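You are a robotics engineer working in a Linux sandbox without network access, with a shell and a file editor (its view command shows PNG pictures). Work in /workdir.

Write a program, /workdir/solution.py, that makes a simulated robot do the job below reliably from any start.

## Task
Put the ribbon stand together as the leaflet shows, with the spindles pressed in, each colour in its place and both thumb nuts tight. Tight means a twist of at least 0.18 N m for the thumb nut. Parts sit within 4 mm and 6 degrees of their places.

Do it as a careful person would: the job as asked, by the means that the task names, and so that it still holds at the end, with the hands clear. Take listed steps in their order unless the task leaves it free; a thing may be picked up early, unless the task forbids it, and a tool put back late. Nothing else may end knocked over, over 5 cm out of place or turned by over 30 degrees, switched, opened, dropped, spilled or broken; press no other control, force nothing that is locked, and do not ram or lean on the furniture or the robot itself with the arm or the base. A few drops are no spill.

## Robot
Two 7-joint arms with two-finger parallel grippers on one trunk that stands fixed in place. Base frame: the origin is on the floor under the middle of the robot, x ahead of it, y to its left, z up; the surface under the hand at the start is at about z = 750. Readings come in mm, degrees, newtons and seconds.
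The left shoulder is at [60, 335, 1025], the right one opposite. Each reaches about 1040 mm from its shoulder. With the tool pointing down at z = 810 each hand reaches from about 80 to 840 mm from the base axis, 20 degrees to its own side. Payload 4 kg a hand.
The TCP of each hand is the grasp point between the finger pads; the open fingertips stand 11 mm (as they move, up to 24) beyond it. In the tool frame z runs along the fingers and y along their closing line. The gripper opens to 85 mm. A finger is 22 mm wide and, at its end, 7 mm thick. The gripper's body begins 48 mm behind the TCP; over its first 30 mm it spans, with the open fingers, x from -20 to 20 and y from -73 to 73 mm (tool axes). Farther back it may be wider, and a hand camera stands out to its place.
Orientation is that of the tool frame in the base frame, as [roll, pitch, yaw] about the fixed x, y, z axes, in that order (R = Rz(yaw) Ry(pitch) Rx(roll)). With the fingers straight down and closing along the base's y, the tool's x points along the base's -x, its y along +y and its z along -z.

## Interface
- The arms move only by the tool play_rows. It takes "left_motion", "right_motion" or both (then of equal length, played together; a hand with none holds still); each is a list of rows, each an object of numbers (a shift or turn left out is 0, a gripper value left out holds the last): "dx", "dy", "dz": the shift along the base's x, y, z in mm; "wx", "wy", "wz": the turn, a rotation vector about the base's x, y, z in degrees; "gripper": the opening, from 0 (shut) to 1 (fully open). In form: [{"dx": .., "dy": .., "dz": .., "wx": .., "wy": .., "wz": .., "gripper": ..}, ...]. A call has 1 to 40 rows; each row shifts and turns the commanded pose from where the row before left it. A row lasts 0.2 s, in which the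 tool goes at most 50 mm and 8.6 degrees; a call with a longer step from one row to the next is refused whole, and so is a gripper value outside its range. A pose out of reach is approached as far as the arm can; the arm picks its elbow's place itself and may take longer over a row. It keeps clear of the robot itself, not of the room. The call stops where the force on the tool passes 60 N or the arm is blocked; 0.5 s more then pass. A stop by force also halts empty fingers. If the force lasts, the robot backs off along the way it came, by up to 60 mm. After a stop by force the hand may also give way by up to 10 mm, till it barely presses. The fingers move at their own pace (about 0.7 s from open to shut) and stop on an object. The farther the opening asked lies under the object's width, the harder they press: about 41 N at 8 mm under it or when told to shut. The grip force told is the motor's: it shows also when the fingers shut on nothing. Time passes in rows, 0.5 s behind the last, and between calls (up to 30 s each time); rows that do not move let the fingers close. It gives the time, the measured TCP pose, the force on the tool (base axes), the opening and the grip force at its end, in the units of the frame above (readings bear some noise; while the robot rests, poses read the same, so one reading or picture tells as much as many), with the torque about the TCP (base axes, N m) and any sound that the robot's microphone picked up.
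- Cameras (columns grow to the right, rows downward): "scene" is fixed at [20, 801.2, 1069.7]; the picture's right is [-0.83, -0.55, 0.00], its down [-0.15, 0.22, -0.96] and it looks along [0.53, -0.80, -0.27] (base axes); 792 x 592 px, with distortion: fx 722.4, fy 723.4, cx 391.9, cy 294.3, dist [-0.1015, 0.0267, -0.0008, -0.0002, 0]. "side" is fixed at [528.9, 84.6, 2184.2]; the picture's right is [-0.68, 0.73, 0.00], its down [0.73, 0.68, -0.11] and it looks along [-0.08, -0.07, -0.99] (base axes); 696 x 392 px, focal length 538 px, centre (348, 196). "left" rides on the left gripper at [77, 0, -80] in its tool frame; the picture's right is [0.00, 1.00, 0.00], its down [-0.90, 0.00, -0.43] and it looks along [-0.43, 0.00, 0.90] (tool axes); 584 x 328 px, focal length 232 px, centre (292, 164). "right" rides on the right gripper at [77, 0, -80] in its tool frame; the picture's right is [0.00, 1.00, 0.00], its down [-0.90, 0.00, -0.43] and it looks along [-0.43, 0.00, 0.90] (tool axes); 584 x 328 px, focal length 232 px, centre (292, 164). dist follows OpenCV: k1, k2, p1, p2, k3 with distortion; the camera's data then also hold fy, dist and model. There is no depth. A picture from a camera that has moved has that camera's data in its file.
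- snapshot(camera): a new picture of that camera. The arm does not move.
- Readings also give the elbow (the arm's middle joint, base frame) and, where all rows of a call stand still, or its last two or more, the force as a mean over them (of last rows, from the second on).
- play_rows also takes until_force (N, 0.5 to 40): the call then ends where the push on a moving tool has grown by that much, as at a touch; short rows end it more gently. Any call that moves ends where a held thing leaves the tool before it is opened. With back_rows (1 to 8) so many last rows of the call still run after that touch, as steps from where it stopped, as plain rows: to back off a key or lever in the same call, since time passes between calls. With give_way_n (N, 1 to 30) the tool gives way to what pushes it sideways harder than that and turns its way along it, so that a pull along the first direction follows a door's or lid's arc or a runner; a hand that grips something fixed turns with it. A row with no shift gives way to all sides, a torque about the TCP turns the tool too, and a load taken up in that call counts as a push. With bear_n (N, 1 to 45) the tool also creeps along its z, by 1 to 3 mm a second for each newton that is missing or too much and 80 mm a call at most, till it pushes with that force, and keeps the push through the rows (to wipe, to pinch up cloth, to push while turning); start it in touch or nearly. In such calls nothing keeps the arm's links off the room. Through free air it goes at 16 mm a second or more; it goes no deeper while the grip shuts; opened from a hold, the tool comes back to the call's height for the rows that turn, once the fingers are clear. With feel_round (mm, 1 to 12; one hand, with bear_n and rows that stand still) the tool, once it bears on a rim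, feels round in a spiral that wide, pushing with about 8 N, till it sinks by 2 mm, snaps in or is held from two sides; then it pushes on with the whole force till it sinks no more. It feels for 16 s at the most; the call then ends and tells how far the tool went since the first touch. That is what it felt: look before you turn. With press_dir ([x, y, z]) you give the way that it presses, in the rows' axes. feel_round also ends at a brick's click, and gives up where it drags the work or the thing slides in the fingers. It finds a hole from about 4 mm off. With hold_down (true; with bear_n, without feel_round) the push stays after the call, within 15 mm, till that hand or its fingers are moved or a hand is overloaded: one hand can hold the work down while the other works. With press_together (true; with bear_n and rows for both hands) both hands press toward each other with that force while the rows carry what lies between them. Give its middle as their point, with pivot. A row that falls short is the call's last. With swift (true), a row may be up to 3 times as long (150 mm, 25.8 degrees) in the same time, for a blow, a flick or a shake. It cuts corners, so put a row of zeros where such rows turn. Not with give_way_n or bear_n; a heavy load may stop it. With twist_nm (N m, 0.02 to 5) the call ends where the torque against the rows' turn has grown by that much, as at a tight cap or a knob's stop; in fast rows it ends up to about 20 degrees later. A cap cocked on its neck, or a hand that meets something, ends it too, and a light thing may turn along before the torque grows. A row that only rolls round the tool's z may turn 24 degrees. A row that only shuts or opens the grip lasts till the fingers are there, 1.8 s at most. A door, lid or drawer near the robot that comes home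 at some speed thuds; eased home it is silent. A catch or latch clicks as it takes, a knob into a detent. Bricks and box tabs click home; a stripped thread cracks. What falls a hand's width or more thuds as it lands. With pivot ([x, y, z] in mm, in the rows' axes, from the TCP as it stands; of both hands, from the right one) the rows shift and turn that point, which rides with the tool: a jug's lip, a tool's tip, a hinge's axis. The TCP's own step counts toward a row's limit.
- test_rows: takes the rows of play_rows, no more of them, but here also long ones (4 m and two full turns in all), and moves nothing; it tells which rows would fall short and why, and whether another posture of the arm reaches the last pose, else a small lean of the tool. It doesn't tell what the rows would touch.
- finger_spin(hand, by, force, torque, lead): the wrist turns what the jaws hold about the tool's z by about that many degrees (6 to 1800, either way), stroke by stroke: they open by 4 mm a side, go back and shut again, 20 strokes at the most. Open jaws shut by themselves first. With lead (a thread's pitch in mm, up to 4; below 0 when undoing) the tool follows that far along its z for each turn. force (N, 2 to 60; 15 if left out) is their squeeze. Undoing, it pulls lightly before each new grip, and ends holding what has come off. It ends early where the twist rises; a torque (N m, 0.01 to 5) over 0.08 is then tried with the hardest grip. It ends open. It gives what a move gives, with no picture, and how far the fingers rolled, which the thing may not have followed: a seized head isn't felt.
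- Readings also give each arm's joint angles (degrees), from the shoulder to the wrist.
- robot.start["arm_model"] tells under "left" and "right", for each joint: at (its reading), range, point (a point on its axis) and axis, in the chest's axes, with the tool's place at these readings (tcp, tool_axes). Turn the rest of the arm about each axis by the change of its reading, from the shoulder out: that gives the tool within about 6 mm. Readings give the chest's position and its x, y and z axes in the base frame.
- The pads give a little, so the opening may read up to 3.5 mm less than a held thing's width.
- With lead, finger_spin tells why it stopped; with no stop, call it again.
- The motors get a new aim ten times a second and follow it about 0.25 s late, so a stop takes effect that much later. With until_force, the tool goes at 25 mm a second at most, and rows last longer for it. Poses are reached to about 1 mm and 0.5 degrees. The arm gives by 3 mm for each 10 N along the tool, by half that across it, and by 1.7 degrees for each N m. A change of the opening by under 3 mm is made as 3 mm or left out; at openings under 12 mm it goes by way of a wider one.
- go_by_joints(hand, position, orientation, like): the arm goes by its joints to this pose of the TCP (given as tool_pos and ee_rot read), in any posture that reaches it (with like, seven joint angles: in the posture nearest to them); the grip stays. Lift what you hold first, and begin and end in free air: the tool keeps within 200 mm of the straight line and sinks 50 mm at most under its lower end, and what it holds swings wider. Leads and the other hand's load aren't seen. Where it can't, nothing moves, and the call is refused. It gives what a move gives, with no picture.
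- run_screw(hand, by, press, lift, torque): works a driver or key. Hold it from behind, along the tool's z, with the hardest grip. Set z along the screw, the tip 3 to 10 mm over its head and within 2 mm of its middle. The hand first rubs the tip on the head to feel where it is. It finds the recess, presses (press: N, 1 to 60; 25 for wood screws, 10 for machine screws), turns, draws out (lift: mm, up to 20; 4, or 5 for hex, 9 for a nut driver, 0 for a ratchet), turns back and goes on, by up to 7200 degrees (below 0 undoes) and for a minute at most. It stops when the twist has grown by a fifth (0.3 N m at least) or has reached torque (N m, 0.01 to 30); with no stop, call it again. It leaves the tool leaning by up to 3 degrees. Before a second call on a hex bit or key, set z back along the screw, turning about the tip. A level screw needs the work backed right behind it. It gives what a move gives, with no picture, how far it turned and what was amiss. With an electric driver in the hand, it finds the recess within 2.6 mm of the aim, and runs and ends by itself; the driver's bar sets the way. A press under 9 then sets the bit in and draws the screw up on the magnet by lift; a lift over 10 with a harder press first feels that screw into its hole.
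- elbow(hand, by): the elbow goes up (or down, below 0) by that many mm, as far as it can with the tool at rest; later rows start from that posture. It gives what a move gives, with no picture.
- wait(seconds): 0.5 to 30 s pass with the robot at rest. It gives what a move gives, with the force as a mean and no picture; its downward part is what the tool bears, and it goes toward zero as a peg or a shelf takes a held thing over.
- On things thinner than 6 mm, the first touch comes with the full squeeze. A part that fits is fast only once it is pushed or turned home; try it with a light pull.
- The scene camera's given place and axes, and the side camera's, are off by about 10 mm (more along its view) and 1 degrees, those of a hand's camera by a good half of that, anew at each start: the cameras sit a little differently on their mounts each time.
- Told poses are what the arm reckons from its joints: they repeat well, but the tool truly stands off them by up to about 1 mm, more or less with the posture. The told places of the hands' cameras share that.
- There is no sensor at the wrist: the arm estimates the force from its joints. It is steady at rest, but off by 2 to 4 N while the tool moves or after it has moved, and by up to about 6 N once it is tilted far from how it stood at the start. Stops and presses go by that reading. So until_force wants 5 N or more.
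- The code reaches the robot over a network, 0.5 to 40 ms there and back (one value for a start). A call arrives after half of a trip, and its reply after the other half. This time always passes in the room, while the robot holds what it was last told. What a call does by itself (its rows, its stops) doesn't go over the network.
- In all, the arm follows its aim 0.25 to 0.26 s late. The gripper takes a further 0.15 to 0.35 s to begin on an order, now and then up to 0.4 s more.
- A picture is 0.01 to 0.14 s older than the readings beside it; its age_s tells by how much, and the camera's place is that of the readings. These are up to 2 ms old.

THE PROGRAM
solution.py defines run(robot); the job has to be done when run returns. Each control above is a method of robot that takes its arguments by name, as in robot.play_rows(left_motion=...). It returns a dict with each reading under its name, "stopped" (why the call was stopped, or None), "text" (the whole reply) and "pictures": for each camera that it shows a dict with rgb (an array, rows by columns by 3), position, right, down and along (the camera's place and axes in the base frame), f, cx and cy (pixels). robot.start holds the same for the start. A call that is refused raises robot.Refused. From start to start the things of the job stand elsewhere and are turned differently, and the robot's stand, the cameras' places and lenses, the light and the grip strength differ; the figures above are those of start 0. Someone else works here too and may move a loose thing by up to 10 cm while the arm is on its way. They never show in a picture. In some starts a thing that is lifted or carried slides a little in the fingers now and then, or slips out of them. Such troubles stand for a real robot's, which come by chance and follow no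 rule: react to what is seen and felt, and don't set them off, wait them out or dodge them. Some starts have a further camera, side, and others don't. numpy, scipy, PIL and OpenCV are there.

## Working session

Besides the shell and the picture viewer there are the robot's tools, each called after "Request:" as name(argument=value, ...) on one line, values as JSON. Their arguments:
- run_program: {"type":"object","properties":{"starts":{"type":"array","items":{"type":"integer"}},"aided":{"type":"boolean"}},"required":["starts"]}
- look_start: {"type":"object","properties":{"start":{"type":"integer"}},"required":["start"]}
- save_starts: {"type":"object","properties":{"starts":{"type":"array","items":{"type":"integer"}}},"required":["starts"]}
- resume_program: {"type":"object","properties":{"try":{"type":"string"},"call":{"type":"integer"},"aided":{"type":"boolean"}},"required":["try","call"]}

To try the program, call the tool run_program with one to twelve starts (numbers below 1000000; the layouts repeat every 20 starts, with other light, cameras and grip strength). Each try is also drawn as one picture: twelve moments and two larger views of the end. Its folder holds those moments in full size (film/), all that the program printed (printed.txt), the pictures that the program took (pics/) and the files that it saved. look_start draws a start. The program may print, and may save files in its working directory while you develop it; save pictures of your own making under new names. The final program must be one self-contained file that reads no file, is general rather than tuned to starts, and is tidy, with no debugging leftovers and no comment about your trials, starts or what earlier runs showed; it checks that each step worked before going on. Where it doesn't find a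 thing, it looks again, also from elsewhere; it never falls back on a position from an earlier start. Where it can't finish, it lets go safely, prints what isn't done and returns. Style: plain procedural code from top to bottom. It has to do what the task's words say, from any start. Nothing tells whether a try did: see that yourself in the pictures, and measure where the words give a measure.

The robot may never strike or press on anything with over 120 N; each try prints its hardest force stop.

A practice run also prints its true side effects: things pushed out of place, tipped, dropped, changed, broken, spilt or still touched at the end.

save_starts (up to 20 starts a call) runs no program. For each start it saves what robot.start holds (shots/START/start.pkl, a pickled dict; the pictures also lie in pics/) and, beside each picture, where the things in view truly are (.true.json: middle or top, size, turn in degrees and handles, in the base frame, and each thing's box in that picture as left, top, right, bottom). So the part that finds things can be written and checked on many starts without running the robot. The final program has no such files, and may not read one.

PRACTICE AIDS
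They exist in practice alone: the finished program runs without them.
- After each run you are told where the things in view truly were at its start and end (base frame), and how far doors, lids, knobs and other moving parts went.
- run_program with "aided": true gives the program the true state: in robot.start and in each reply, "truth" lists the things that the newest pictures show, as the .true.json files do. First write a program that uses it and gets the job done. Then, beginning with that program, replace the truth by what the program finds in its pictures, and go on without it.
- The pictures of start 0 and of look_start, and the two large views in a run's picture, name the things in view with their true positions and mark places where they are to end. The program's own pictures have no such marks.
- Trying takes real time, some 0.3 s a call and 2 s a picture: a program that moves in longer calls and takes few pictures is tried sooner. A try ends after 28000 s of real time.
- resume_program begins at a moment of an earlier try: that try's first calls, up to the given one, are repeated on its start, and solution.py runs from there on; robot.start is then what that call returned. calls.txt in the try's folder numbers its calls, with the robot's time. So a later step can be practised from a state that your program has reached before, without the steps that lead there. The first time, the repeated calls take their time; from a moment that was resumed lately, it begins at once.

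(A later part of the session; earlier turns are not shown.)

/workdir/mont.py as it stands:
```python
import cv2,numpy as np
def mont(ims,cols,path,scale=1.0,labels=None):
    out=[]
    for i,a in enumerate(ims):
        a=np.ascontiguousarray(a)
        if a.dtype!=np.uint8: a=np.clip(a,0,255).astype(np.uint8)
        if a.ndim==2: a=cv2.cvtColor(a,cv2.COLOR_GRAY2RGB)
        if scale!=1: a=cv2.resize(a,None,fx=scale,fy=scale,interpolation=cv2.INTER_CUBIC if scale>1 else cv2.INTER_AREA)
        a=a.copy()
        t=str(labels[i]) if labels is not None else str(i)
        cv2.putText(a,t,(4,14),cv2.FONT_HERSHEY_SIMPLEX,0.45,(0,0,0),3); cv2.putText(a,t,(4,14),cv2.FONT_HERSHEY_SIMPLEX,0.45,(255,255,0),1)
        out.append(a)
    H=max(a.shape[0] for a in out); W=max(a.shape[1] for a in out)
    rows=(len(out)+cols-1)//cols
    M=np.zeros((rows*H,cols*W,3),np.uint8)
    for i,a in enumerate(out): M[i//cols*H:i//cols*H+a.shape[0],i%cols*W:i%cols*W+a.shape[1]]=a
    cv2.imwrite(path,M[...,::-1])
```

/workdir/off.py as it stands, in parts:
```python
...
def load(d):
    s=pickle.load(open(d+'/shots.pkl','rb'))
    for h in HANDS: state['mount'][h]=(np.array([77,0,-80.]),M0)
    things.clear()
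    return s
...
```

```bash
cd /workdir && cat src/e_plan.py src/f_job.py src/z_dev.py
```

```text
# ---------------------------------------------------------------- choosing a grip

# Each kind's width, the height at which it is gripped, how far that lies from the fingertips and how far off its middle.
GRIPS = dict(spindle=(12, 79, 12, (0,)), guide=(8, 34, 5, (-41, 41)), bar=(28, 9, 5, (0,)), nut=(26, 11.3, 6, (0,)),
             **{colour: (56, height - 5, 8, (0,)) for colour, height in SPOOL_HEIGHTS.items()})
# The height on the stand at which each kind's foot first meets what it goes on or into.
ENTRIES = dict(spindle=BASE_TOP, guide=34, bar=STUD_TOP, nut=STUD_TOP, **dict.fromkeys(SPOOL_HEIGHTS, SPINDLE_FOOT + 119))
ROOM_TO_TAKE, ROOM_TO_LEAVE = 16, 8


def gripper_points(widths):
    """Points all over the gripper at these openings, in the tool's axes."""
    points = []
    for outline, x0, x1 in gripper_parts(widths[0])[:6] + gripper_parts(widths[1]):
        corners = np.maximum(np.array([(0, y, z) for y, z in outline], float), [0, -200, -130])
        rim = np.vstack([corners, polyline(corners, 7)[:, :3]])
        points += [rim + [x, 0, 0] for x in np.linspace(x0, x1, 2 + (x1 - x0) // 8)]
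        points += [rim * scale + corners.mean(0) * (1 - scale) + [x, 0, 0] for x in (x0, x1) for scale in (.7, .4, .1)]
    return np.vstack(points)


def lifts_needed(points, obstacles, margins):
    """How far the points would have to rise to stand above the obstacles, made wider by each of the margins."""
    lifts = np.full(len(margins), -100.)
    for thing in obstacles:
        shape, (x, y, z) = SHAPES[thing['kind']], ((points - thing['at']) @ thing['axes']).T
        solids = [(np.hypot(x - cx, y - cy) - radius, top) for cx, cy, radius, _, top in shape['rods']]
        solids += [(np.maximum(np.abs(x - cx) - hx, np.abs(y - cy) - hy), top) for cx, cy, hx, hy, _, top in shape['boxes']]
        for distance, top in solids:
            lifts = np.maximum(lifts, [top + 2 - z[distance < margin].min(initial=1000) for margin in margins])
    return lifts


def grip_pose(thing, offset, yaw, lean):
    """The pose in which the hand grips the thing, with the fingertips clear of what the thing stands on."""
    width, height, inset, _ = GRIPS[thing['kind']]
    height = max(height, 2.5 + inset * math.cos(math.radians(lean)) + 11 * math.sin(math.radians(lean)))
    if offset:  # The finger links, 47 mm up, have to pass between two spools.
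        offset += 47 * math.tan(math.radians(lean))
    pose = np.array([0, 0, 0, yaw, lean, 0.])
    pose[:3] = thing['at'] + about_z(yaw) @ [offset, 0, height] - tool_axes(pose)[:, 2] * (fingertip(width) - inset)
    return pose


def square_yaw(thing, yaw):
    """The yaw nearest to this one at which the fingers close squarely on the thing."""
    if len(flat_moves(thing)) == 2:
        return yaw
    return yaw + wrapped(2 * (heading(thing['axes'][:, 1]) - yaw)) / 2


def grip_options(hand, thing, offset, lean, room, drop):
    """The reachable poses, each with its cost, in which the hand can hold the thing, at most drop above where it is."""
    width = GRIPS[thing['kind']][0]
    points = gripper_points((width, width + room))
    near = [t for t in known_things([thing])[1:] if np.linalg.norm((t['at'] - thing['at'])[:2]) < (330 if SHAPES[t['kind']]['boxes'] else 170)]
    ahead = azimuth(hand, thing['at'])
    options = []
    for yaw in sorted({round(square_yaw(thing, ahead + turn), 3) for turn in range(-120, 121, 8)}):
        pose = grip_pose(thing, offset, yaw, lean)
        high = raised(pose, CLEAR - thing['at'][2])
        if reaches(hand, pose) and reaches(hand, high):
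            lifts = np.maximum(0, lifts_needed(points @ tool_axes(pose).T + pose[:3], near, (1.2, 4.5, 9)))
            if lifts[0] <= drop:
                strain = max(0, np.linalg.norm(wrist(hand, high)) - 690) / 15 + ((yaw - ahead) / 100) ** 2
                crowding = min(3, lifts[1] - lifts[0]) + min(3, lifts[2] - lifts[1]) / 2
                failures = sum(h == hand and abs(p - pose)[:3].max() < 50 and abs(p - pose)[3:].max() < 20 for h, p in thing['failures'])
                options.append((strain + crowding + lifts[0] / 10 + 3 * failures, pose, max(lifts[0], min(drop, lifts[1]))))
    return options


def seated(thing):
    """The thing as it will sit on the stand."""
    stand = things['stand']
    return dict(thing, at=stand['at'] + stand['axes'] @ thing['seat'], axes=stand['axes'])


def choose_grip(thing):
    """The hand and the poses that best take the thing from where it is to its seat, or None if there are none."""
    drop = min(55, max(0, ENTRIES[thing['kind']] - thing['seat'][2] - 8)) if thing['kind'] != 'spindle' else 0
    plans = []
    for hand, offset, lean in itertools.product(HANDS, GRIPS[thing['kind']][3], (0, 8, 15, 24, 34)):
        if plans and lean / 6 > min(plan['cost'] for plan in plans):
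            continue
        takes = grip_options(hand, thing, offset, lean, ROOM_TO_TAKE, 0)
        leaves = grip_options(hand, seated(thing), offset, lean, ROOM_TO_LEAVE, drop) if takes else []
        plans += [dict(hand=hand, offset=offset, lean=lean, take=take, leave=leave, drop=lift,
                       cost=take_cost + leave_cost + lean / 6 + abs(take[3] - leave[3]) / 150)
                  for (take_cost, take, _), (leave_cost, leave, lift) in itertools.product(takes, leaves)]
    return min(plans, key=lambda plan: plan['cost'], default=None)


def choose_strokes(nut):
    """The hand, the lean and the range of yaws that best turn a nut: upright if an arm reaches it so."""
    for lean in (0, 20, 28, 34):
        ranges = []
        for hand in HANDS:
            yaws = azimuth(hand, nut['at']) + np.arange(-75, 76, 5)
            yaws = [yaw for yaw in yaws if reaches(hand, raised(grip_pose(nut, 0, yaw, lean), 10))]
            if len(yaws) > (20 if lean < 34 else 4):
                ranges.append((np.linalg.norm(wrist(hand, grip_pose(nut, 0, np.mean(yaws), lean))), hand, max(yaws), min(yaws)))
        if ranges:
            return lean, *min(ranges)[1:]
    return None


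# ---------------------------------------------------------------- the job

def list_parts():
    """Enters the stand and, in the leaflet's order, each part with its seat on the stand."""
    seats = [(f'spindle {i + 1}', 'spindle', (SPINDLE_X, y, SPINDLE_FOOT)) for i, y in enumerate(SPINDLE_YS)]
    for level, (stack, y) in itertools.product(range(4), zip(STACKS, SPINDLE_YS)):
        below = sum(SPOOL_HEIGHTS[colour] for colour in stack[:level])
        seats += [(colour, colour, (SPINDLE_X, y, COLLAR_TOP + below)) for colour in stack[level:level + 1]]
    seats += [('guide', 'guide', (GUIDE_X, 0, BASE_TOP)), ('bar', 'bar', (SPINDLE_X, 0, POST_TOP))]
    seats += [(f'nut {i + 1}', 'nut', (SPINDLE_X, y, STUD_TOP - 4)) for i, y in enumerate(POST_YS)]
    things.clear()
    things['stand'] = dict(name='stand', kind='stand', state='lost')
    for name, kind, seat in seats:
        things[name] = dict(name=name, kind=kind, seat=np.array(seat), state='lost', failures=[], done=False)
    return list(things.values())[1:]


def take_readings(robot):
    """Notes where the hands and their cameras are at the start."""
    state.update(robot=robot, reading=robot.start, working=None)
    for hand in HANDS:
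        arm = robot.start['arm_model'][hand]
        state['aim'][hand] = np.array([0, 0, 0, math.copysign(180, arm['at'][6] * arm['axis'][6][2]), 0, 0])
        pose = state['aim'][hand] = measured(hand)
        picture, tool = robot.start['pictures'][hand], tool_axes(pose)
        axes = Rotation.from_matrix(np.array([picture['right'], picture['down'], picture['along']]).T).as_matrix()
        state['mount'][hand] = (picture['position'] - pose[:3]) @ tool, tool.T @ axes


def survey():
    """Looks over the table, calibrates both hand cameras on the spools, and finds the stand and the parts."""
    views, spools, regions = {}, {}, {}
    for hand, y in zip(HANDS, (320, -200)):
        move(hand, [np.array([520, y, 1020, 0, 25, 0.])], width=85)
        views[hand] = [look(hand)]
        spools.update(find_spools(views[hand], WORKSPACE))
    places = np.array([spool['at'] for spool in spools.values()]).reshape(-1, 3)
    for hand, side in zip(HANDS, (1, -1)):
        own = places[side * (places[:, 1] - places[:, 1].mean()) > 0] if len(places) > 5 else []
        if not len(own):
            return False
        middle, state['working'] = np.median(own, 0), None
        views[hand] += look_round(hand, middle + [20, 0, 20], [(-65, 25), (0, 0), (65, 25)], 930)
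        if calibrate(hand, views[hand]) > .6:
            views[hand] = look_round(hand, middle + [20, 0, 20], [(75, 10), (30, 25), (-30, 0), (-75, 20)], 930)
            if calibrate(hand, views[hand]) > 1:
                return False
        regions[hand] = (middle[0] - 120, middle[0] + 220, middle[1] - 190, middle[1] + 190)
    park('left')
    for name in ('stand', 'bar'):
        spot(things[name], views['left'] + views['right'], WORKSPACE)
    for hand in HANDS:
        for colour, found in find_spools(views[hand], regions[hand]).items():
            note(things[colour], found)
    for kind in ('guide', 'spindle', 'nut'):
        found = sorted((thing for hand in HANDS for thing in find(kind, views[hand], regions[hand])), key=lambda thing: -thing['quality'])
        for thing in (thing for thing in things.values() if thing['kind'] == kind):
            if found:
                note(thing, found[0])
                found = [other for other in found if np.linalg.norm(other['at'] - thing['at']) > 22]
    return all([search(thing) for thing in things.values() if thing['state'] == 'lost'])


def nearer_hand(point):
    return min(HANDS, key=lambda hand: np.linalg.norm(point - SHOULDERS[hand]))


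def search(thing):
    """Looks for a thing from two sides: first about where it was last, then all over the table."""
    others = [other['at'] for other in known_things()]
    x, y, _ = np.median(others, 0) if others else (500, 50, 0)
    places = [thing['at']] if 'at' in thing else []
    places += [np.array([x + dx, y + dy, TRAY]) for dy in (0, 300, -280) for dx in (-60, 90)]
    for place in places:
        hand, place = nearer_hand(place), np.r_[place[:2], TRAY + 20]
        views = look_round(hand, place, [(azimuth(hand, place) + turn, 15) for turn in (-40, 40)], 960)
        if spot(thing, views, around(place, 280 if SHAPES[thing['kind']]['boxes'] else 170)):
            return True
    return False


def holds(hand, thing):
    return -5 < opening(hand) - GRIPS[thing['kind']][0] < 3


def take(thing, plan):
    """Picks a thing up, looking at it twice on the way down. Leaves it held, or else loose or lost."""
    hand, width = plan['hand'], GRIPS[thing['kind']][0]
    planned, top = thing['at'], thing['at'][2] + max(SHAPES[thing['kind']]['edges'][:, 2])
    middle = np.r_[planned[:2], (planned[2] + top) / 2]
    travel(hand, viewpoint(hand, middle, CLEAR + 35, *plan['take'][3:5]), width=width + ROOM_TO_TAKE + 20)
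    for near in (False, True):
        if not spot(thing, [look(hand)], around(planned, 260 if SHAPES[thing['kind']]['boxes'] else 160)):
            return
        pose = grip_pose(thing, plan['offset'], square_yaw(thing, plan['take'][3]), plan['lean'])
        if np.abs(pose - plan['take']).max() > 6:
            return
        if near:
            move(hand, [at_least(pose, top + 36)], width=width + ROOM_TO_TAKE)
            move(hand, [pose], step=5, until_force=8)
        else:
            move(hand, [at_least(pose, CLEAR + 30), at_least(pose, top + 42)], step=22, width=width + ROOM_TO_TAKE)
    short = measured(hand)[2] - pose[2]
    if 1.5 < short < 5:
        move(hand, [raised(state['aim'][hand], 1.5)])
    if short < 5 and np.abs(measured(hand) - pose)[[0, 1, 3]].max() < 3:
        set_fingers(hand, 0)
        if holds(hand, thing):
            now = measured(hand)
            tool = tool_axes(now)
            centred = ((thing['at'] - now[:3]) @ tool) * [1, 0, 1]
            turn = about_z(now[3] - square_yaw(thing, now[3]))
            thing.update(state='held', hand=hand, grip=(centred, tool.T @ turn @ thing['axes']), origin=pose)
            move(hand, [raised(pose, 22)], step=8)
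            return
        set_fingers(hand, width + ROOM_TO_TAKE)
    thing['failures'].append((hand, plan['take']))
    move(hand, [at_least(state['aim'][hand], CLEAR + 30)], step=20)


def seat_pose(thing, near):
    """The pose, turned like the given one, in which the held thing sits on its seat."""
    offset, axes = thing['grip']
    tool, stand = tool_axes(near), things['stand']
    upright = Rotation.align_vectors([UP], [tool @ axes[:, 2]])[0].as_matrix()
    tool = upright @ tool
    if SHAPES[thing['kind']]['boxes']:
        tool = about_z(wrapped(2 * (heading(stand['axes'][:, 0]) - heading(tool @ axes[:, 0]))) / 2) @ tool
    return pose_of(seated(thing)['at'] - tool @ offset, tool, near[3])


def line_up(thing, plan, height):
    """Measures the held thing against the stand in one picture and brings it over its seat, its foot at this height.

    Returns the pose that seats it, or None if the stand isn't seen."""
    hand = plan['hand']
    view = look(hand)
    spot_in_hand(thing, view)
    if not spot_stand([view]):
        return None
    pose = seat_pose(thing, plan['leave'])
    lift = height - thing['seat'][2]
    move(hand, [at_least(raised(pose, lift), state['aim'][hand][2]), raised(pose, lift)], step=20)
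    return pose


def lower(hand, pose, force):
    """Goes down to a pose, or till something stays in the way. Returns how far above the pose the hand ends."""
    for _ in range(3):
        before = measured(hand)[2]
        if move(hand, [pose], step=5, until_force=force) or abs(measured(hand)[2] - before) < 1.5 or measured(hand)[2] - pose[2] < 2:
            break
        stopped_at = measured(hand)[2]
        move(hand, [raised(state['aim'][hand], 3)])
        move(hand, [at_least(pose, stopped_at - 4)], step=2, until_force=force)
        if measured(hand)[2] > stopped_at - 1.5:
            break
    return measured(hand)[2] - pose[2]


def insert(thing, plan, pose):
    """Lowers the held thing into its seat, feeling for the hole if it lands beside it. Returns whether it is in."""
    hand, kind = plan['hand'], thing['kind']
    depth = ENTRIES[kind] - thing['seat'][2]
    goal = raised(pose, plan['drop'] or -.5)
    enough = depth - min(10, max(2.2, depth * .4))
    lower(hand, goal, 7)
    if measured(hand)[2] - pose[2] > enough and holds(hand, thing):
        thing['snapped'] = bear(hand, 20 if kind == 'spindle' else 9, feel_round=4 if kind == 'spindle' else 3)
        if kind != 'spindle' and measured(hand)[2] > goal[2] + 2 and measured(hand)[2] - pose[2] < enough:
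            lower(hand, np.r_[state['aim'][hand][:2], goal[2], state['aim'][hand][3:]], 7)
    if measured(hand)[2] - pose[2] > enough or not holds(hand, thing):
        return False
    if kind == 'spindle' and not thing.get('snapped'):
        thing['snapped'] = bear(hand, 22) or bear(hand, 30)
    return True


def place(thing, plan):
    """Carries the held thing to its seat and lets go of it there. Leaves it placed, or else still held or lost."""
    hand, entry = plan['hand'], ENTRIES[thing['kind']]
    travel(hand, raised(seat_pose(thing, plan['leave']), CLEAR - TABLE - thing['seat'][2]))
    pose = None
    for height in (entry + 12, entry + 4)[thing['kind'] in SPOOL_HEIGHTS:]:
        pose = line_up(thing, plan, height) if holds(hand, thing) else None
        if pose is None:
            break
    if pose is not None and holds(hand, thing) and insert(thing, plan, pose):
        set_fingers(hand, GRIPS[thing['kind']][0] + ROOM_TO_LEAVE)
        thing.update(seated(thing), state='placed')
    elif not holds(hand, thing):
        thing['state'] = 'lost'
    else:
        thing['failures'].append((hand, plan['leave']))
    move(hand, [at_least(state['aim'][hand], CLEAR + 30)], step=20)


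def seen_seated(thing, hand):
    """Looks whether a thing sits on its seat."""
    yaw = state['aim'][hand][3]
    for turn in (0, 50):
        yaw += turn * np.sign(azimuth(hand, thing['at']) - yaw)
        views = look_round(hand, thing['at'] + 20 * UP, [(yaw, state['aim'][hand][4])], CLEAR + 45)
        if spot_stand(views):
            trial, thing['state'] = dict(thing), 'lost'
            trial['quality'], trial['seen'] = fit([trial], views, flat_moves(trial), 1)
            thing['state'] = 'placed'
            if looks_right(trial, views) and np.linalg.norm(trial['at'] - thing['at']) < 3:
                return True
    return False


def turn_leaning(nut, hand, lean, first, last):
    """Screws a nut down with a leaning hand, stroke by stroke, till the pads slip on it. Returns whether they did."""
    yaws = np.linspace(first, last, math.ceil((first - last) / 7.5) + 1)
    twists = []
    for turned in np.arange(0, 3300, first - last):
        nut['at'][2] = things['stand']['at'][2] + max(POST_TOP + 12, nut['seat'][2] - turned / 360)
        stroke = [grip_pose(nut, 0, yaw, lean) for yaw in yaws]
        move(hand, stroke[:1] if turned == 0 else stroke[::-1], step=8, rest=0)
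        set_fingers(hand, 0)
        if not holds(hand, nut):
            break
        move(hand, stroke, rest=0)
        held = state['reading'][hand + '_torque'][2]
        set_fingers(hand, GRIPS['nut'][0] + 10)
        twists.append(held - state['reading'][hand + '_torque'][2])
        if turned > 2300 and np.mean(twists[-3:]) > .2:
            return True
    return False


def spin_upright(nut, hand):
    """Screws a nut down with an upright hand till the twist says that it is tight. Returns whether it did."""
    for _ in range(5):
        state['reading'] = state['robot'].finger_spin(hand=hand, by=900, torque=.25, lead=1, force=25)
        state['aim'][hand][3] = azimuth(hand, nut['at'])
        state['aim'][hand] = measured(hand)
        if state['reading']['stopped']:
            break
    return 'twist' in str(state['reading']['stopped'])


def tighten(nut):
    """Screws a nut that sits on its stud down tight. Returns whether it is."""
    strokes = choose_strokes(nut)
    if not strokes:
        return False
    lean, hand, first, last = strokes
    yaw = first if lean else (first + last) / 2
    travel(hand, raised(grip_pose(nut, 0, yaw, lean), 35), width=GRIPS['nut'][0] + ROOM_TO_TAKE)
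    if not spot_stand([look(hand)]):
        return False
    pose = grip_pose(nut, 0, yaw, lean)
    move(hand, [raised(pose, 15)])
    tight = lower(hand, pose, 8) < 3 and (turn_leaning(nut, hand, lean, first, last) if lean else spin_upright(nut, hand))
    set_fingers(hand, GRIPS['nut'][0] + ROOM_TO_TAKE)
    move(hand, [at_least(state['aim'][hand], CLEAR + 40)], step=20)
    if tight:
        nut['seat'][2] = POST_TOP + 12
        nut.update(seated(nut))
    return tight


def fit_part(thing):
    """Brings one part from wherever it is to its seat. Returns whether it is there."""
    plan = None
    for _ in range(10):
        if thing['state'] == 'lost' and not search(thing):
            return False
        if thing['state'] == 'loose':
            plan = choose_grip(thing)
            if plan is None:
                return False
            take(thing, plan)
        if thing['state'] == 'held':
            place(thing, plan)
        if thing['state'] == 'placed':
            if not seen_seated(thing, plan['hand']):
                thing['state'] = 'lost'
            elif thing['kind'] != 'nut' or tighten(thing):
                return True
    return False


def let_go():
    """Sets down what is still held where it was taken, and draws the working hand back."""
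    for thing in things.values():
        if thing['state'] == 'held':
            hand = thing['hand']
            travel(hand, raised(thing['origin'], 25))
            lower(hand, thing['origin'], 7)
            set_fingers(hand, GRIPS[thing['kind']][0] + ROOM_TO_TAKE)
            thing['state'] = 'loose'
    if state['working']:
        park(state['working'])


def run(robot):
    parts = list_parts()
    take_readings(robot)
    if survey():
        for part in parts:
            part['done'] = fit_part(part)
            if not part['done']:
                break
    let_go()
    undone = [part['name'] for part in parts if not part['done']]
    print('Not done: ' + ', '.join(undone) if undone else 'The ribbon stand is put together.')


# ---- development logging (not part of the final program)
import pickle as _pickle, time as _time, traceback as _tb, copy as _copy
np.set_printoptions(precision=1, suppress=True, linewidth=200)
_L, _S = [], []
def _log(*a):
    _L.append(f"{state['reading']['clock']:7.1f} " + ' '.join(map(str, a)))
def _wrap(name, before=None, after=None):
    f = globals()[name]
    def g(*a, **k):
        if before: before(*a, **k)
        r = f(*a, **k)
        if after: after(r, *a, **k)
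        return r
    globals()[name] = g
def _extra():
    r = state['reading']
    return ' '.join(l for l in r['text'].split('\n') if not l.startswith(('clock', 'left_', 'right_', 'chest', 'left joints', 'right joints')))[:200]
def _moved(r, hand, poses, **k):
    rd = state['reading']
    _log('  move', hand[0], poses[-1], 'err', measured(hand) - poses[-1], 'F', rd[hand + '_ft_force'], 'o', opening(hand), 'el', np.round(rd[hand + '_elbow']).astype(int), k.get('until_force', ''), _extra())
_wrap('move', after=_moved)
_wrap('set_fingers', after=lambda r, h, w: _log('  fingers', h[0], w, '->', opening(h), 'Tz', state['reading'][h + '_torque'][2], _extra()))
_wrap('bear', after=lambda r, h, f, **k: _log('  bear', h[0], f, k, r, measured(h), _extra()))
def _truth(thing):
    key = {'stand': 'base', 'bar': 'top bar'}.get(thing['kind'], thing['kind'])
    ts = [t for t in state.get('truth') or [] if key in t['name']]
    if not ts or 'at' not in thing: return ''
    h = {'stand': 137, 'spindle': 119, 'bar': 12, 'guide': 40}.get(thing['kind']) or SPOOL_HEIGHTS.get(thing['kind'], 14)
    c = thing['at'] + thing['axes'][:, 2] * h / 2
    t = min(ts, key=lambda t: np.linalg.norm(c - t['centre']))
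    return f"vs truth {c - t['centre']} tilt {t.get('tilt')}"
def _look(hand):
    r = state['robot'].snapshot(camera=hand)
    p = r['pictures'][hand]
    state['truth'] = r.get('truth')
    _S.append(dict(p, cam=hand, truth=r.get('truth'), pose=measured(hand), opening=opening(hand), things=_copy.deepcopy(things), mount=dict(state['mount']), clock=state['reading']['clock'], tag=_tb.extract_stack()[-2].name))
    _log('  look', len(_S) - 1, hand[0], _S[-1]['tag'])
    return make_view(hand, p, measured(hand), opening(hand))
look = _look
_Q = [None]
_wrap('fit', after=lambda r, *a: _Q.__setitem__(0, f'q{r[0]:.2f} n{r[1]}'))
def _tilt(t): return round(math.degrees(math.acos(min(1, t['axes'][2, 2]))), 1)
_wrap('spot', after=lambda r, t, *a: _log(' spot', t['name'], r, t.get('at'), f"q{t.get('quality', 0):.2f}", _Q[0], _truth(t)))
_wrap('spot_stand', after=lambda r, v: _log(' stand', r, things['stand']['at'], round(heading(things['stand']['axes'][:, 0]), 2), _Q[0], _truth(things['stand'])))
_G = [None]
_wrap('spot_in_hand', before=lambda t, v: _G.__setitem__(0, t['at']), after=lambda r, t, v: _log(' inhand', t['name'], r, 'shift', (t['at'] - _G[0]) @ tool_axes(v['pose']), 'tilt', _tilt(t), _Q[0], _truth(t)))
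_wrap('calibrate', after=lambda r, h, v: _log(' calibrate', h, round(r, 2), state['mount'][h][0]))
_wrap('choose_grip', after=lambda r, t: _log('PLAN', t['name'], r))
_wrap('survey', after=lambda r: _log('SURVEY', r, [(t['name'], t['at'].round(), round(t['quality'], 2)) for t in things.values() if 'at' in t]))
_wrap('search', before=lambda t: _log('SEARCH', t['name']))
_wrap('take', after=lambda r, t, p: _log('TAKE', t['name'], t['state']))
_wrap('place', after=lambda r, t, p: _log('PLACE', t['name'], t['state'], t.get('snapped', '')))
_wrap('seen_seated', after=lambda r, t, h: _log('SEATED', t['name'], r, _Q[0], _truth(t)))
_wrap('spin_upright', after=lambda r, t, h: _log(' spin', r, measured(h), _extra()))
_wrap('tighten', after=lambda r, t: _log('TIGHT', t['name'], r))
_run = run
def run(robot):
    try:
        _run(robot)
    except BaseException:
        _L.append(_tb.format_exc()); print(_tb.format_exc()[-600:])
    open('log.txt', 'w').write('\n'.join(_L) + '\n')
    _pickle.dump(_S, open('shots.pkl', 'wb'))
    print('clock', state['reading']['clock'], 'pictures', len(_S))
```

```bash
cd /workdir && cat lg.sh off.py t19.py t20.py && python3 -c "
import pickle,numpy as np
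np.set_printoptions(precision=2,suppress=True,linewidth=200)
s=pickle.load(open('shots/0/start.pkl','rb'))
for h in ('left','right'):
    a=s['arm_model'][h]
    print(h,a['at']); print(np.array(a['axis'])); print(np.array(a['point']))
"
```

```text
#!/bin/bash
# compact view of a log: lg.sh dir from to
sed -n "${2:-1},${3:-9999}p" $1/log.txt | sed -E 's/ el \[[^]]*\]//; s/stopped in row [0-9]+ \((left|right) hand\): /STOP /; s/the force on the tool changed.*/force/; s/array|np.float64//g; s/ +/ /g; s/\[ /[/g; s/\. / /g' | cut -c1-${W:-190}
import pickle,glob,time,numpy as np,cv2
from core import *
import core
from mont import mont
np.set_printoptions(precision=2,suppress=True,linewidth=170)
a=np.arcsin(.43); M0=np.array([[0,1,0],[-np.cos(a),0,-np.sin(a)],[-np.sin(a),0,np.cos(a)]]).T
def load(d):
    s=pickle.load(open(d+'/shots.pkl','rb'))
    for h in HANDS: state['mount'][h]=(np.array([77,0,-80.]),M0)
    things.clear()
    return s
def V(p): return make_view(p['cam'],p,p['pose'],p['opening'])
def truth(s):
    T={}
    for p in s:
        for t in p['truth'] or []: T[t['name'],tuple(t['centre'])]=t
    return list(T.values())
def draw(v,group,scale=2,blockers=None):
    im=cv2.resize(v['rgb'].clip(0,255).astype(np.uint8),None,fx=scale,fy=scale,interpolation=cv2.INTER_CUBIC)
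    cs,_=cv2.findContours((cv2.resize(v['free'],None,fx=scale,fy=scale)>.5).astype(np.uint8),cv2.RETR_LIST,cv2.CHAIN_APPROX_SIMPLE); cv2.drawContours(im,cs,-1,(255,0,255),1)
    for t in group:
        P,_=contour(t,v['eye']); k=visible(P,v,known_things(group))
        for q in project(v,P[k]): cv2.circle(im,tuple((((q+.5)*scale-.5)*16).round().astype(int)),12,(0,255,255),-1,cv2.LINE_AA,4)
    return im
def restore(p):
    import copy
    things.clear(); things.update(copy.deepcopy(p['things'])); state['mount'].update(p['mount'])
    return V(p)
def crop(v,group,point,half=45,scale=6,gamma=1,raw=None):
    c=project(v,point).round().astype(int)
    src=v['rgb'] if raw is None else raw.astype(np.float32)
    im=cv2.getRectSubPix((255*(src/255).clip(0,1)**gamma).astype(np.uint8),(2*half+1,2*half+1),tuple(map(float,c)))
    im=cv2.resize(im,None,fx=scale,fy=scale,interpolation=cv2.INTER_CUBIC)
    for t in group:
        P,_=contour(t,v['eye']); k=visible(P,v,known_things(group))
        for q in project(v,P[k])-c+half: cv2.circle(im,tuple((((q+.5)*scale-.5)*16).round().astype(int)),20,(255,0,0),-1,cv2.LINE_AA,4)
    return im
from off import *
ims=[]
for d,idx in (('runs/012_start40',(10,11,13)),('runs/012_start41',None),('runs/012_start51',(10,))):
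    s=load(d)
    idx=idx or [i for i,p in enumerate(s) if p['tag']=='line_up'][:4]
    for i in idx:
        v=restore(s[i]); t=[t for t in things.values() if t['state']=='held'][0]
        spot_in_hand(t,v); spot_stand([v])
        ims.append(crop(v,[t,things['stand']],t['at']+25*UP,36,6,.8,s[i]['rgb']))
mont(ims,4,'v/m.png')
a=pickle.load(open('shots/3/start.pkl','rb'))['arm_model']
for h in HANDS: print(h,a[h])
from off import *
ims=[]
for d in ('runs/012_start40','runs/012_start41'):
    s=load(d)
    n=0
    for i,p in enumerate(s):
        if p['things']['spindle 1']['state']!='placed': continue
        v=restore(p)
        if not spot_stand([v]): continue
        t=things['spindle 1']
        q=project(v,t['at']+17*UP)
        if not(40<q[0]<544 and 30<q[1]<300) or not visible(t['at'][None]+[0,0,130.],v,[])[0]: continue
        if n and np.linalg.norm(v['eye']-last)<30: continue
        last=v['eye']; n+=1
        if n<5:
            ims.append(crop(v,[t],t['at']+17*UP,24,9,.8,p['rgb'])); print(d,i,(v['eye']-t['at']).round())
mont(ims,4,'v/m.png')
left [3.81, 18.47, -30.97, 86.35, 9.58, 77.75, 144.5]
[[ 0.    0.   -1.  ]
 [ 0.07  1.    0.  ]
 [ 0.32 -0.02  0.95]
 [ 0.54  0.82 -0.16]
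 [ 0.8  -0.57 -0.21]
 [ 0.58  0.81 -0.  ]
 [ 0.   -0.   -1.  ]]
[[  60.   330.  -128.4]
 [  60.4  335.4    0. ]
 [ 127.3  337.3  199.5]
 [ 190.3  327.6  400.1]
 [ 352.7  204.   357.3]
 [ 436.9  143.8  335. ]
 [ 437.   143.4  167.5]]
right [37.08, 27.53, 69.32, 82.25, -25.68, 87.49, -148.99]
[[ 0.    0.    1.  ]
 [-0.6   0.8   0.  ]
 [-0.37 -0.28 -0.89]
 [ 0.45  0.78 -0.43]
 [-0.86  0.51  0.04]
 [ 0.52  0.86  0.  ]
 [-0.    0.    1.  ]]
[[  60.  -330.  -128.4]
 [  63.2 -334.3    0. ]
 [ 144.7 -280.7  186.6]
 [ 225.1 -217.1  370.4]
 [ 406.4 -319.5  358.8]
 [ 497.2 -373.9  354.4]
 [ 497.6 -373.8  186.9]]
```

```bash
cd /workdir && grep -n -E "inhand|stand |bear|PLACE|SEATED|TAKE" runs/012_start40/log.txt | cut -c1-220 | head -50
```

```text
21:   35.8  spot stand True [515.3  -0.  750. ] q0.73 q0.39 n956 vs truth [ 0.3 -0.   0.5] tilt 0
35:   54.8 TAKE spindle 1 held
39:   59.9  inhand spindle 1 True shift [ 0.3 -0.2 -0.8] tilt 0.6 q0.53 n29 vs truth [ 2.1 -0.   1.1] tilt 0
40:   59.9  stand True [515.7   1.1 749.3] 0.1 q0.83 n289 vs truth [ 0.7  1.1 -0.2] tilt 0
43:   62.4  inhand spindle 1 True shift [ 1.4 -0.2  0.1] tilt 0.7 q0.60 n31 vs truth [ 1.6 -1.1  0.5] tilt 0
44:   62.4  stand True [515.    0.5 749.4] 0.1 q0.90 n167 vs truth [ 0.   0.5 -0.1] tilt 0
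49:   84.8   bear l 20 {'feel_round': 4} False [532.1  82.3 860.6 -35.3  -0.4  -0. ] the left tool went since the first touch: [0.0, -0.1, -1.6]
51:   86.3 PLACE spindle 1 held False
55:   89.4  inhand spindle 1 True shift [-0.8 -0.1 -2.7] tilt 0.9 q0.51 n27 vs truth [0.4 0.1 1.3] tilt 1
56:   89.4  stand True [515.4   1.1 749.2] 0.17 q0.80 n283 vs truth [ 0.4  1.1 -0.3] tilt 0
59:   91.9  inhand spindle 1 True shift [ 0.7 -0.1  1.1] tilt 0.2 q0.55 n29 vs truth [ 1.2 -0.5  0.7] tilt 1
60:   91.9  stand True [515.    0.5 749.7] 0.09 q0.91 n164 vs truth [0.  0.5 0.2] tilt 0
65:  109.8   bear l 20 {'feel_round': 4} False [537.7  81.  847.3 -36.1  -0.5  -1.3] the left tool went since the first touch: [5.3, -1.9, -13.2] stopped in row 10 (left hand): it sank and bears again, or is held from tw
66:  112.3   bear l 22 {} False [538.8  79.4 840.4 -36.3  -0.1  -1. ] 
67:  114.8   bear l 30 {} True [538.4  78.7 826.3 -36.2   0.1  -0.9] heard: snap
70:  118.7 PLACE spindle 1 placed True
74:  121.3  stand True [515.2   0.5 749.1] 0.13 q0.77 n361 vs truth [ 0.2  0.5 -0.4] tilt 0
75:  121.3 SEATED spindle 1 True q0.70 n78 vs truth [ 0.   0.6 -1.4] tilt 0
87:  131.5 TAKE spindle 2 held
92:  136.1  inhand spindle 2 True shift [ 1.3 -0.3  0.2] tilt 0.9 q0.59 n31 vs truth [ 1.6 -0.3 -0.7] tilt 0
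93:  136.1  stand True [515.4   0.5 748.7] 0.15 q0.79 n447 vs truth [ 0.4  0.5 -0.8] tilt 0
96:  137.0  inhand spindle 2 True shift [-0.  -0.1 -0.1] tilt 1.1 q0.60 n30 vs truth [ 1.5 -0.2 -0.7] tilt 0
97:  137.0  stand True [515.5   0.4 749.2] 0.13 q0.79 n446 vs truth [ 0.5  0.4 -0.3] tilt 0
102:  153.4   bear l 20 {'feel_round': 4} False [538.9  53.4 905.3 -18.    0.9  -0.8] 
104:  154.5 PLACE spindle 2 held False
109:  157.2  inhand spindle 2 True shift [-0.8 -0.2 -2.1] tilt 1.9 q0.49 n29 vs truth [1.2 0.3 2.2] tilt 1
110:  157.2  stand True [515.6   0.7 749.2] 0.13 q0.79 n440 vs truth [ 0.6  0.7 -0.3] tilt 0
113:  158.1  inhand spindle 2 True shift [ 1.6 -0.  -2.9] tilt 3.3 q0.55 n30 vs truth [1.3 0.4 5.2] tilt 1
114:  158.1  stand True [515.6   0.8 749.2] 0.15 q0.80 n440 vs truth [ 0.6  0.8 -0.3] tilt 0
119:  175.1   bear l 20 {'feel_round': 4} False [540.5  48.3 903.5 -17.    1.5  -1.6] 
121:  176.2 PLACE spindle 2 held False
126:  179.0  inhand spindle 2 True shift [ 0.2  0.  -1.7] tilt 3.1 q0.61 n29 vs truth [2.  0.1 5.8] tilt 2
127:  179.0  stand True [515.5   0.5 749.1] 0.1 q0.80 n441 vs truth [ 0.5  0.5 -0.4] tilt 0
130:  179.8  inhand spindle 2 True shift [ 0.3 -0.  -1.4] tilt 2.5 q0.65 n29 vs truth [ 2.9 -0.   7.3] tilt 2
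131:  179.8  stand True [515.4   0.7 748.9] 0.11 q0.80 n441 vs truth [ 0.4  0.7 -0.6] tilt 0
136:  196.4   bear l 20 {'feel_round': 4} False [540.1  44.6 893.6 -17.    1.4  -2.1] 
138:  197.5 PLACE spindle 2 held False
143:  200.3  inhand spindle 2 True shift [ 0.2  0.  -0.9] tilt 2.7 q0.65 n29 vs truth [ 3.5 -0.2  8.3] tilt 3
144:  200.3  stand True [515.3   0.8 749.2] 0.17 q0.80 n440 vs truth [ 0.3  0.8 -0.3] tilt 0
147:  201.2  inhand spindle 2 True shift [ 0.1  0.  -0.3] tilt 2.5 q0.66 n28 vs truth [ 4.1 -0.3  9. ] tilt 3
148:  201.2  stand True [515.4   0.7 749.1] 0.17 q0.80 n440 vs truth [ 0.4  0.7 -0.4] tilt 0
153:  217.7   bear l 20 {'feel_round': 4} False [539.5  40.9 890.6 -17.    1.7  -2.2] 
155:  218.8 PLACE spindle 2 held False
160:  221.6  inhand spindle 2 True shift [ 0.1 -0.  -0.2] tilt 2.9 q0.65 n28 vs truth [ 4.6 -0.4  9.3] tilt 3
161:  221.6  stand True [515.5   0.7 749.2] 0.12 q0.80 n442 vs truth [ 0.5  0.7 -0.3] tilt 0
164:  222.5  inhand spindle 2 True shift [ 0.1 -0.1 -0.1] tilt 2.9 q0.63 n29 vs truth [4.7 0.2 9.7] tilt 3
165:  222.5  stand True [515.2   0.5 749.1] 0.01 q0.78 n441 vs truth [ 0.2  0.5 -0.4] tilt 0
170:  238.8   bear l 20 {'feel_round': 4} False [541.   39.4 894.9 -16.1   2.3  -2.7] 
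172:  240.0 PLACE spindle 2 held False
177:  242.7  inhand spindle 2 True shift [ 0.2 -0.  -0.4] tilt 3.2 q0.64 n28 vs truth [ 4.6 -0.   9.3] tilt 3
```

```bash
cd /workdir && python3 t19.py >/dev/null && cp v/m.png v/m1.png && python3 t20.py
```

```text
runs/012_start40 14 [ 60. -45. 266.]
runs/012_start40 17 [ 66. -46. 313.]
runs/012_start41 18 [ 64. -43. 265.]
runs/012_start41 21 [ -9. -39. 312.]
runs/012_start41 22 [ -9. -38. 194.]
runs/012_start41 23 [ -2. -41. 266.]
```

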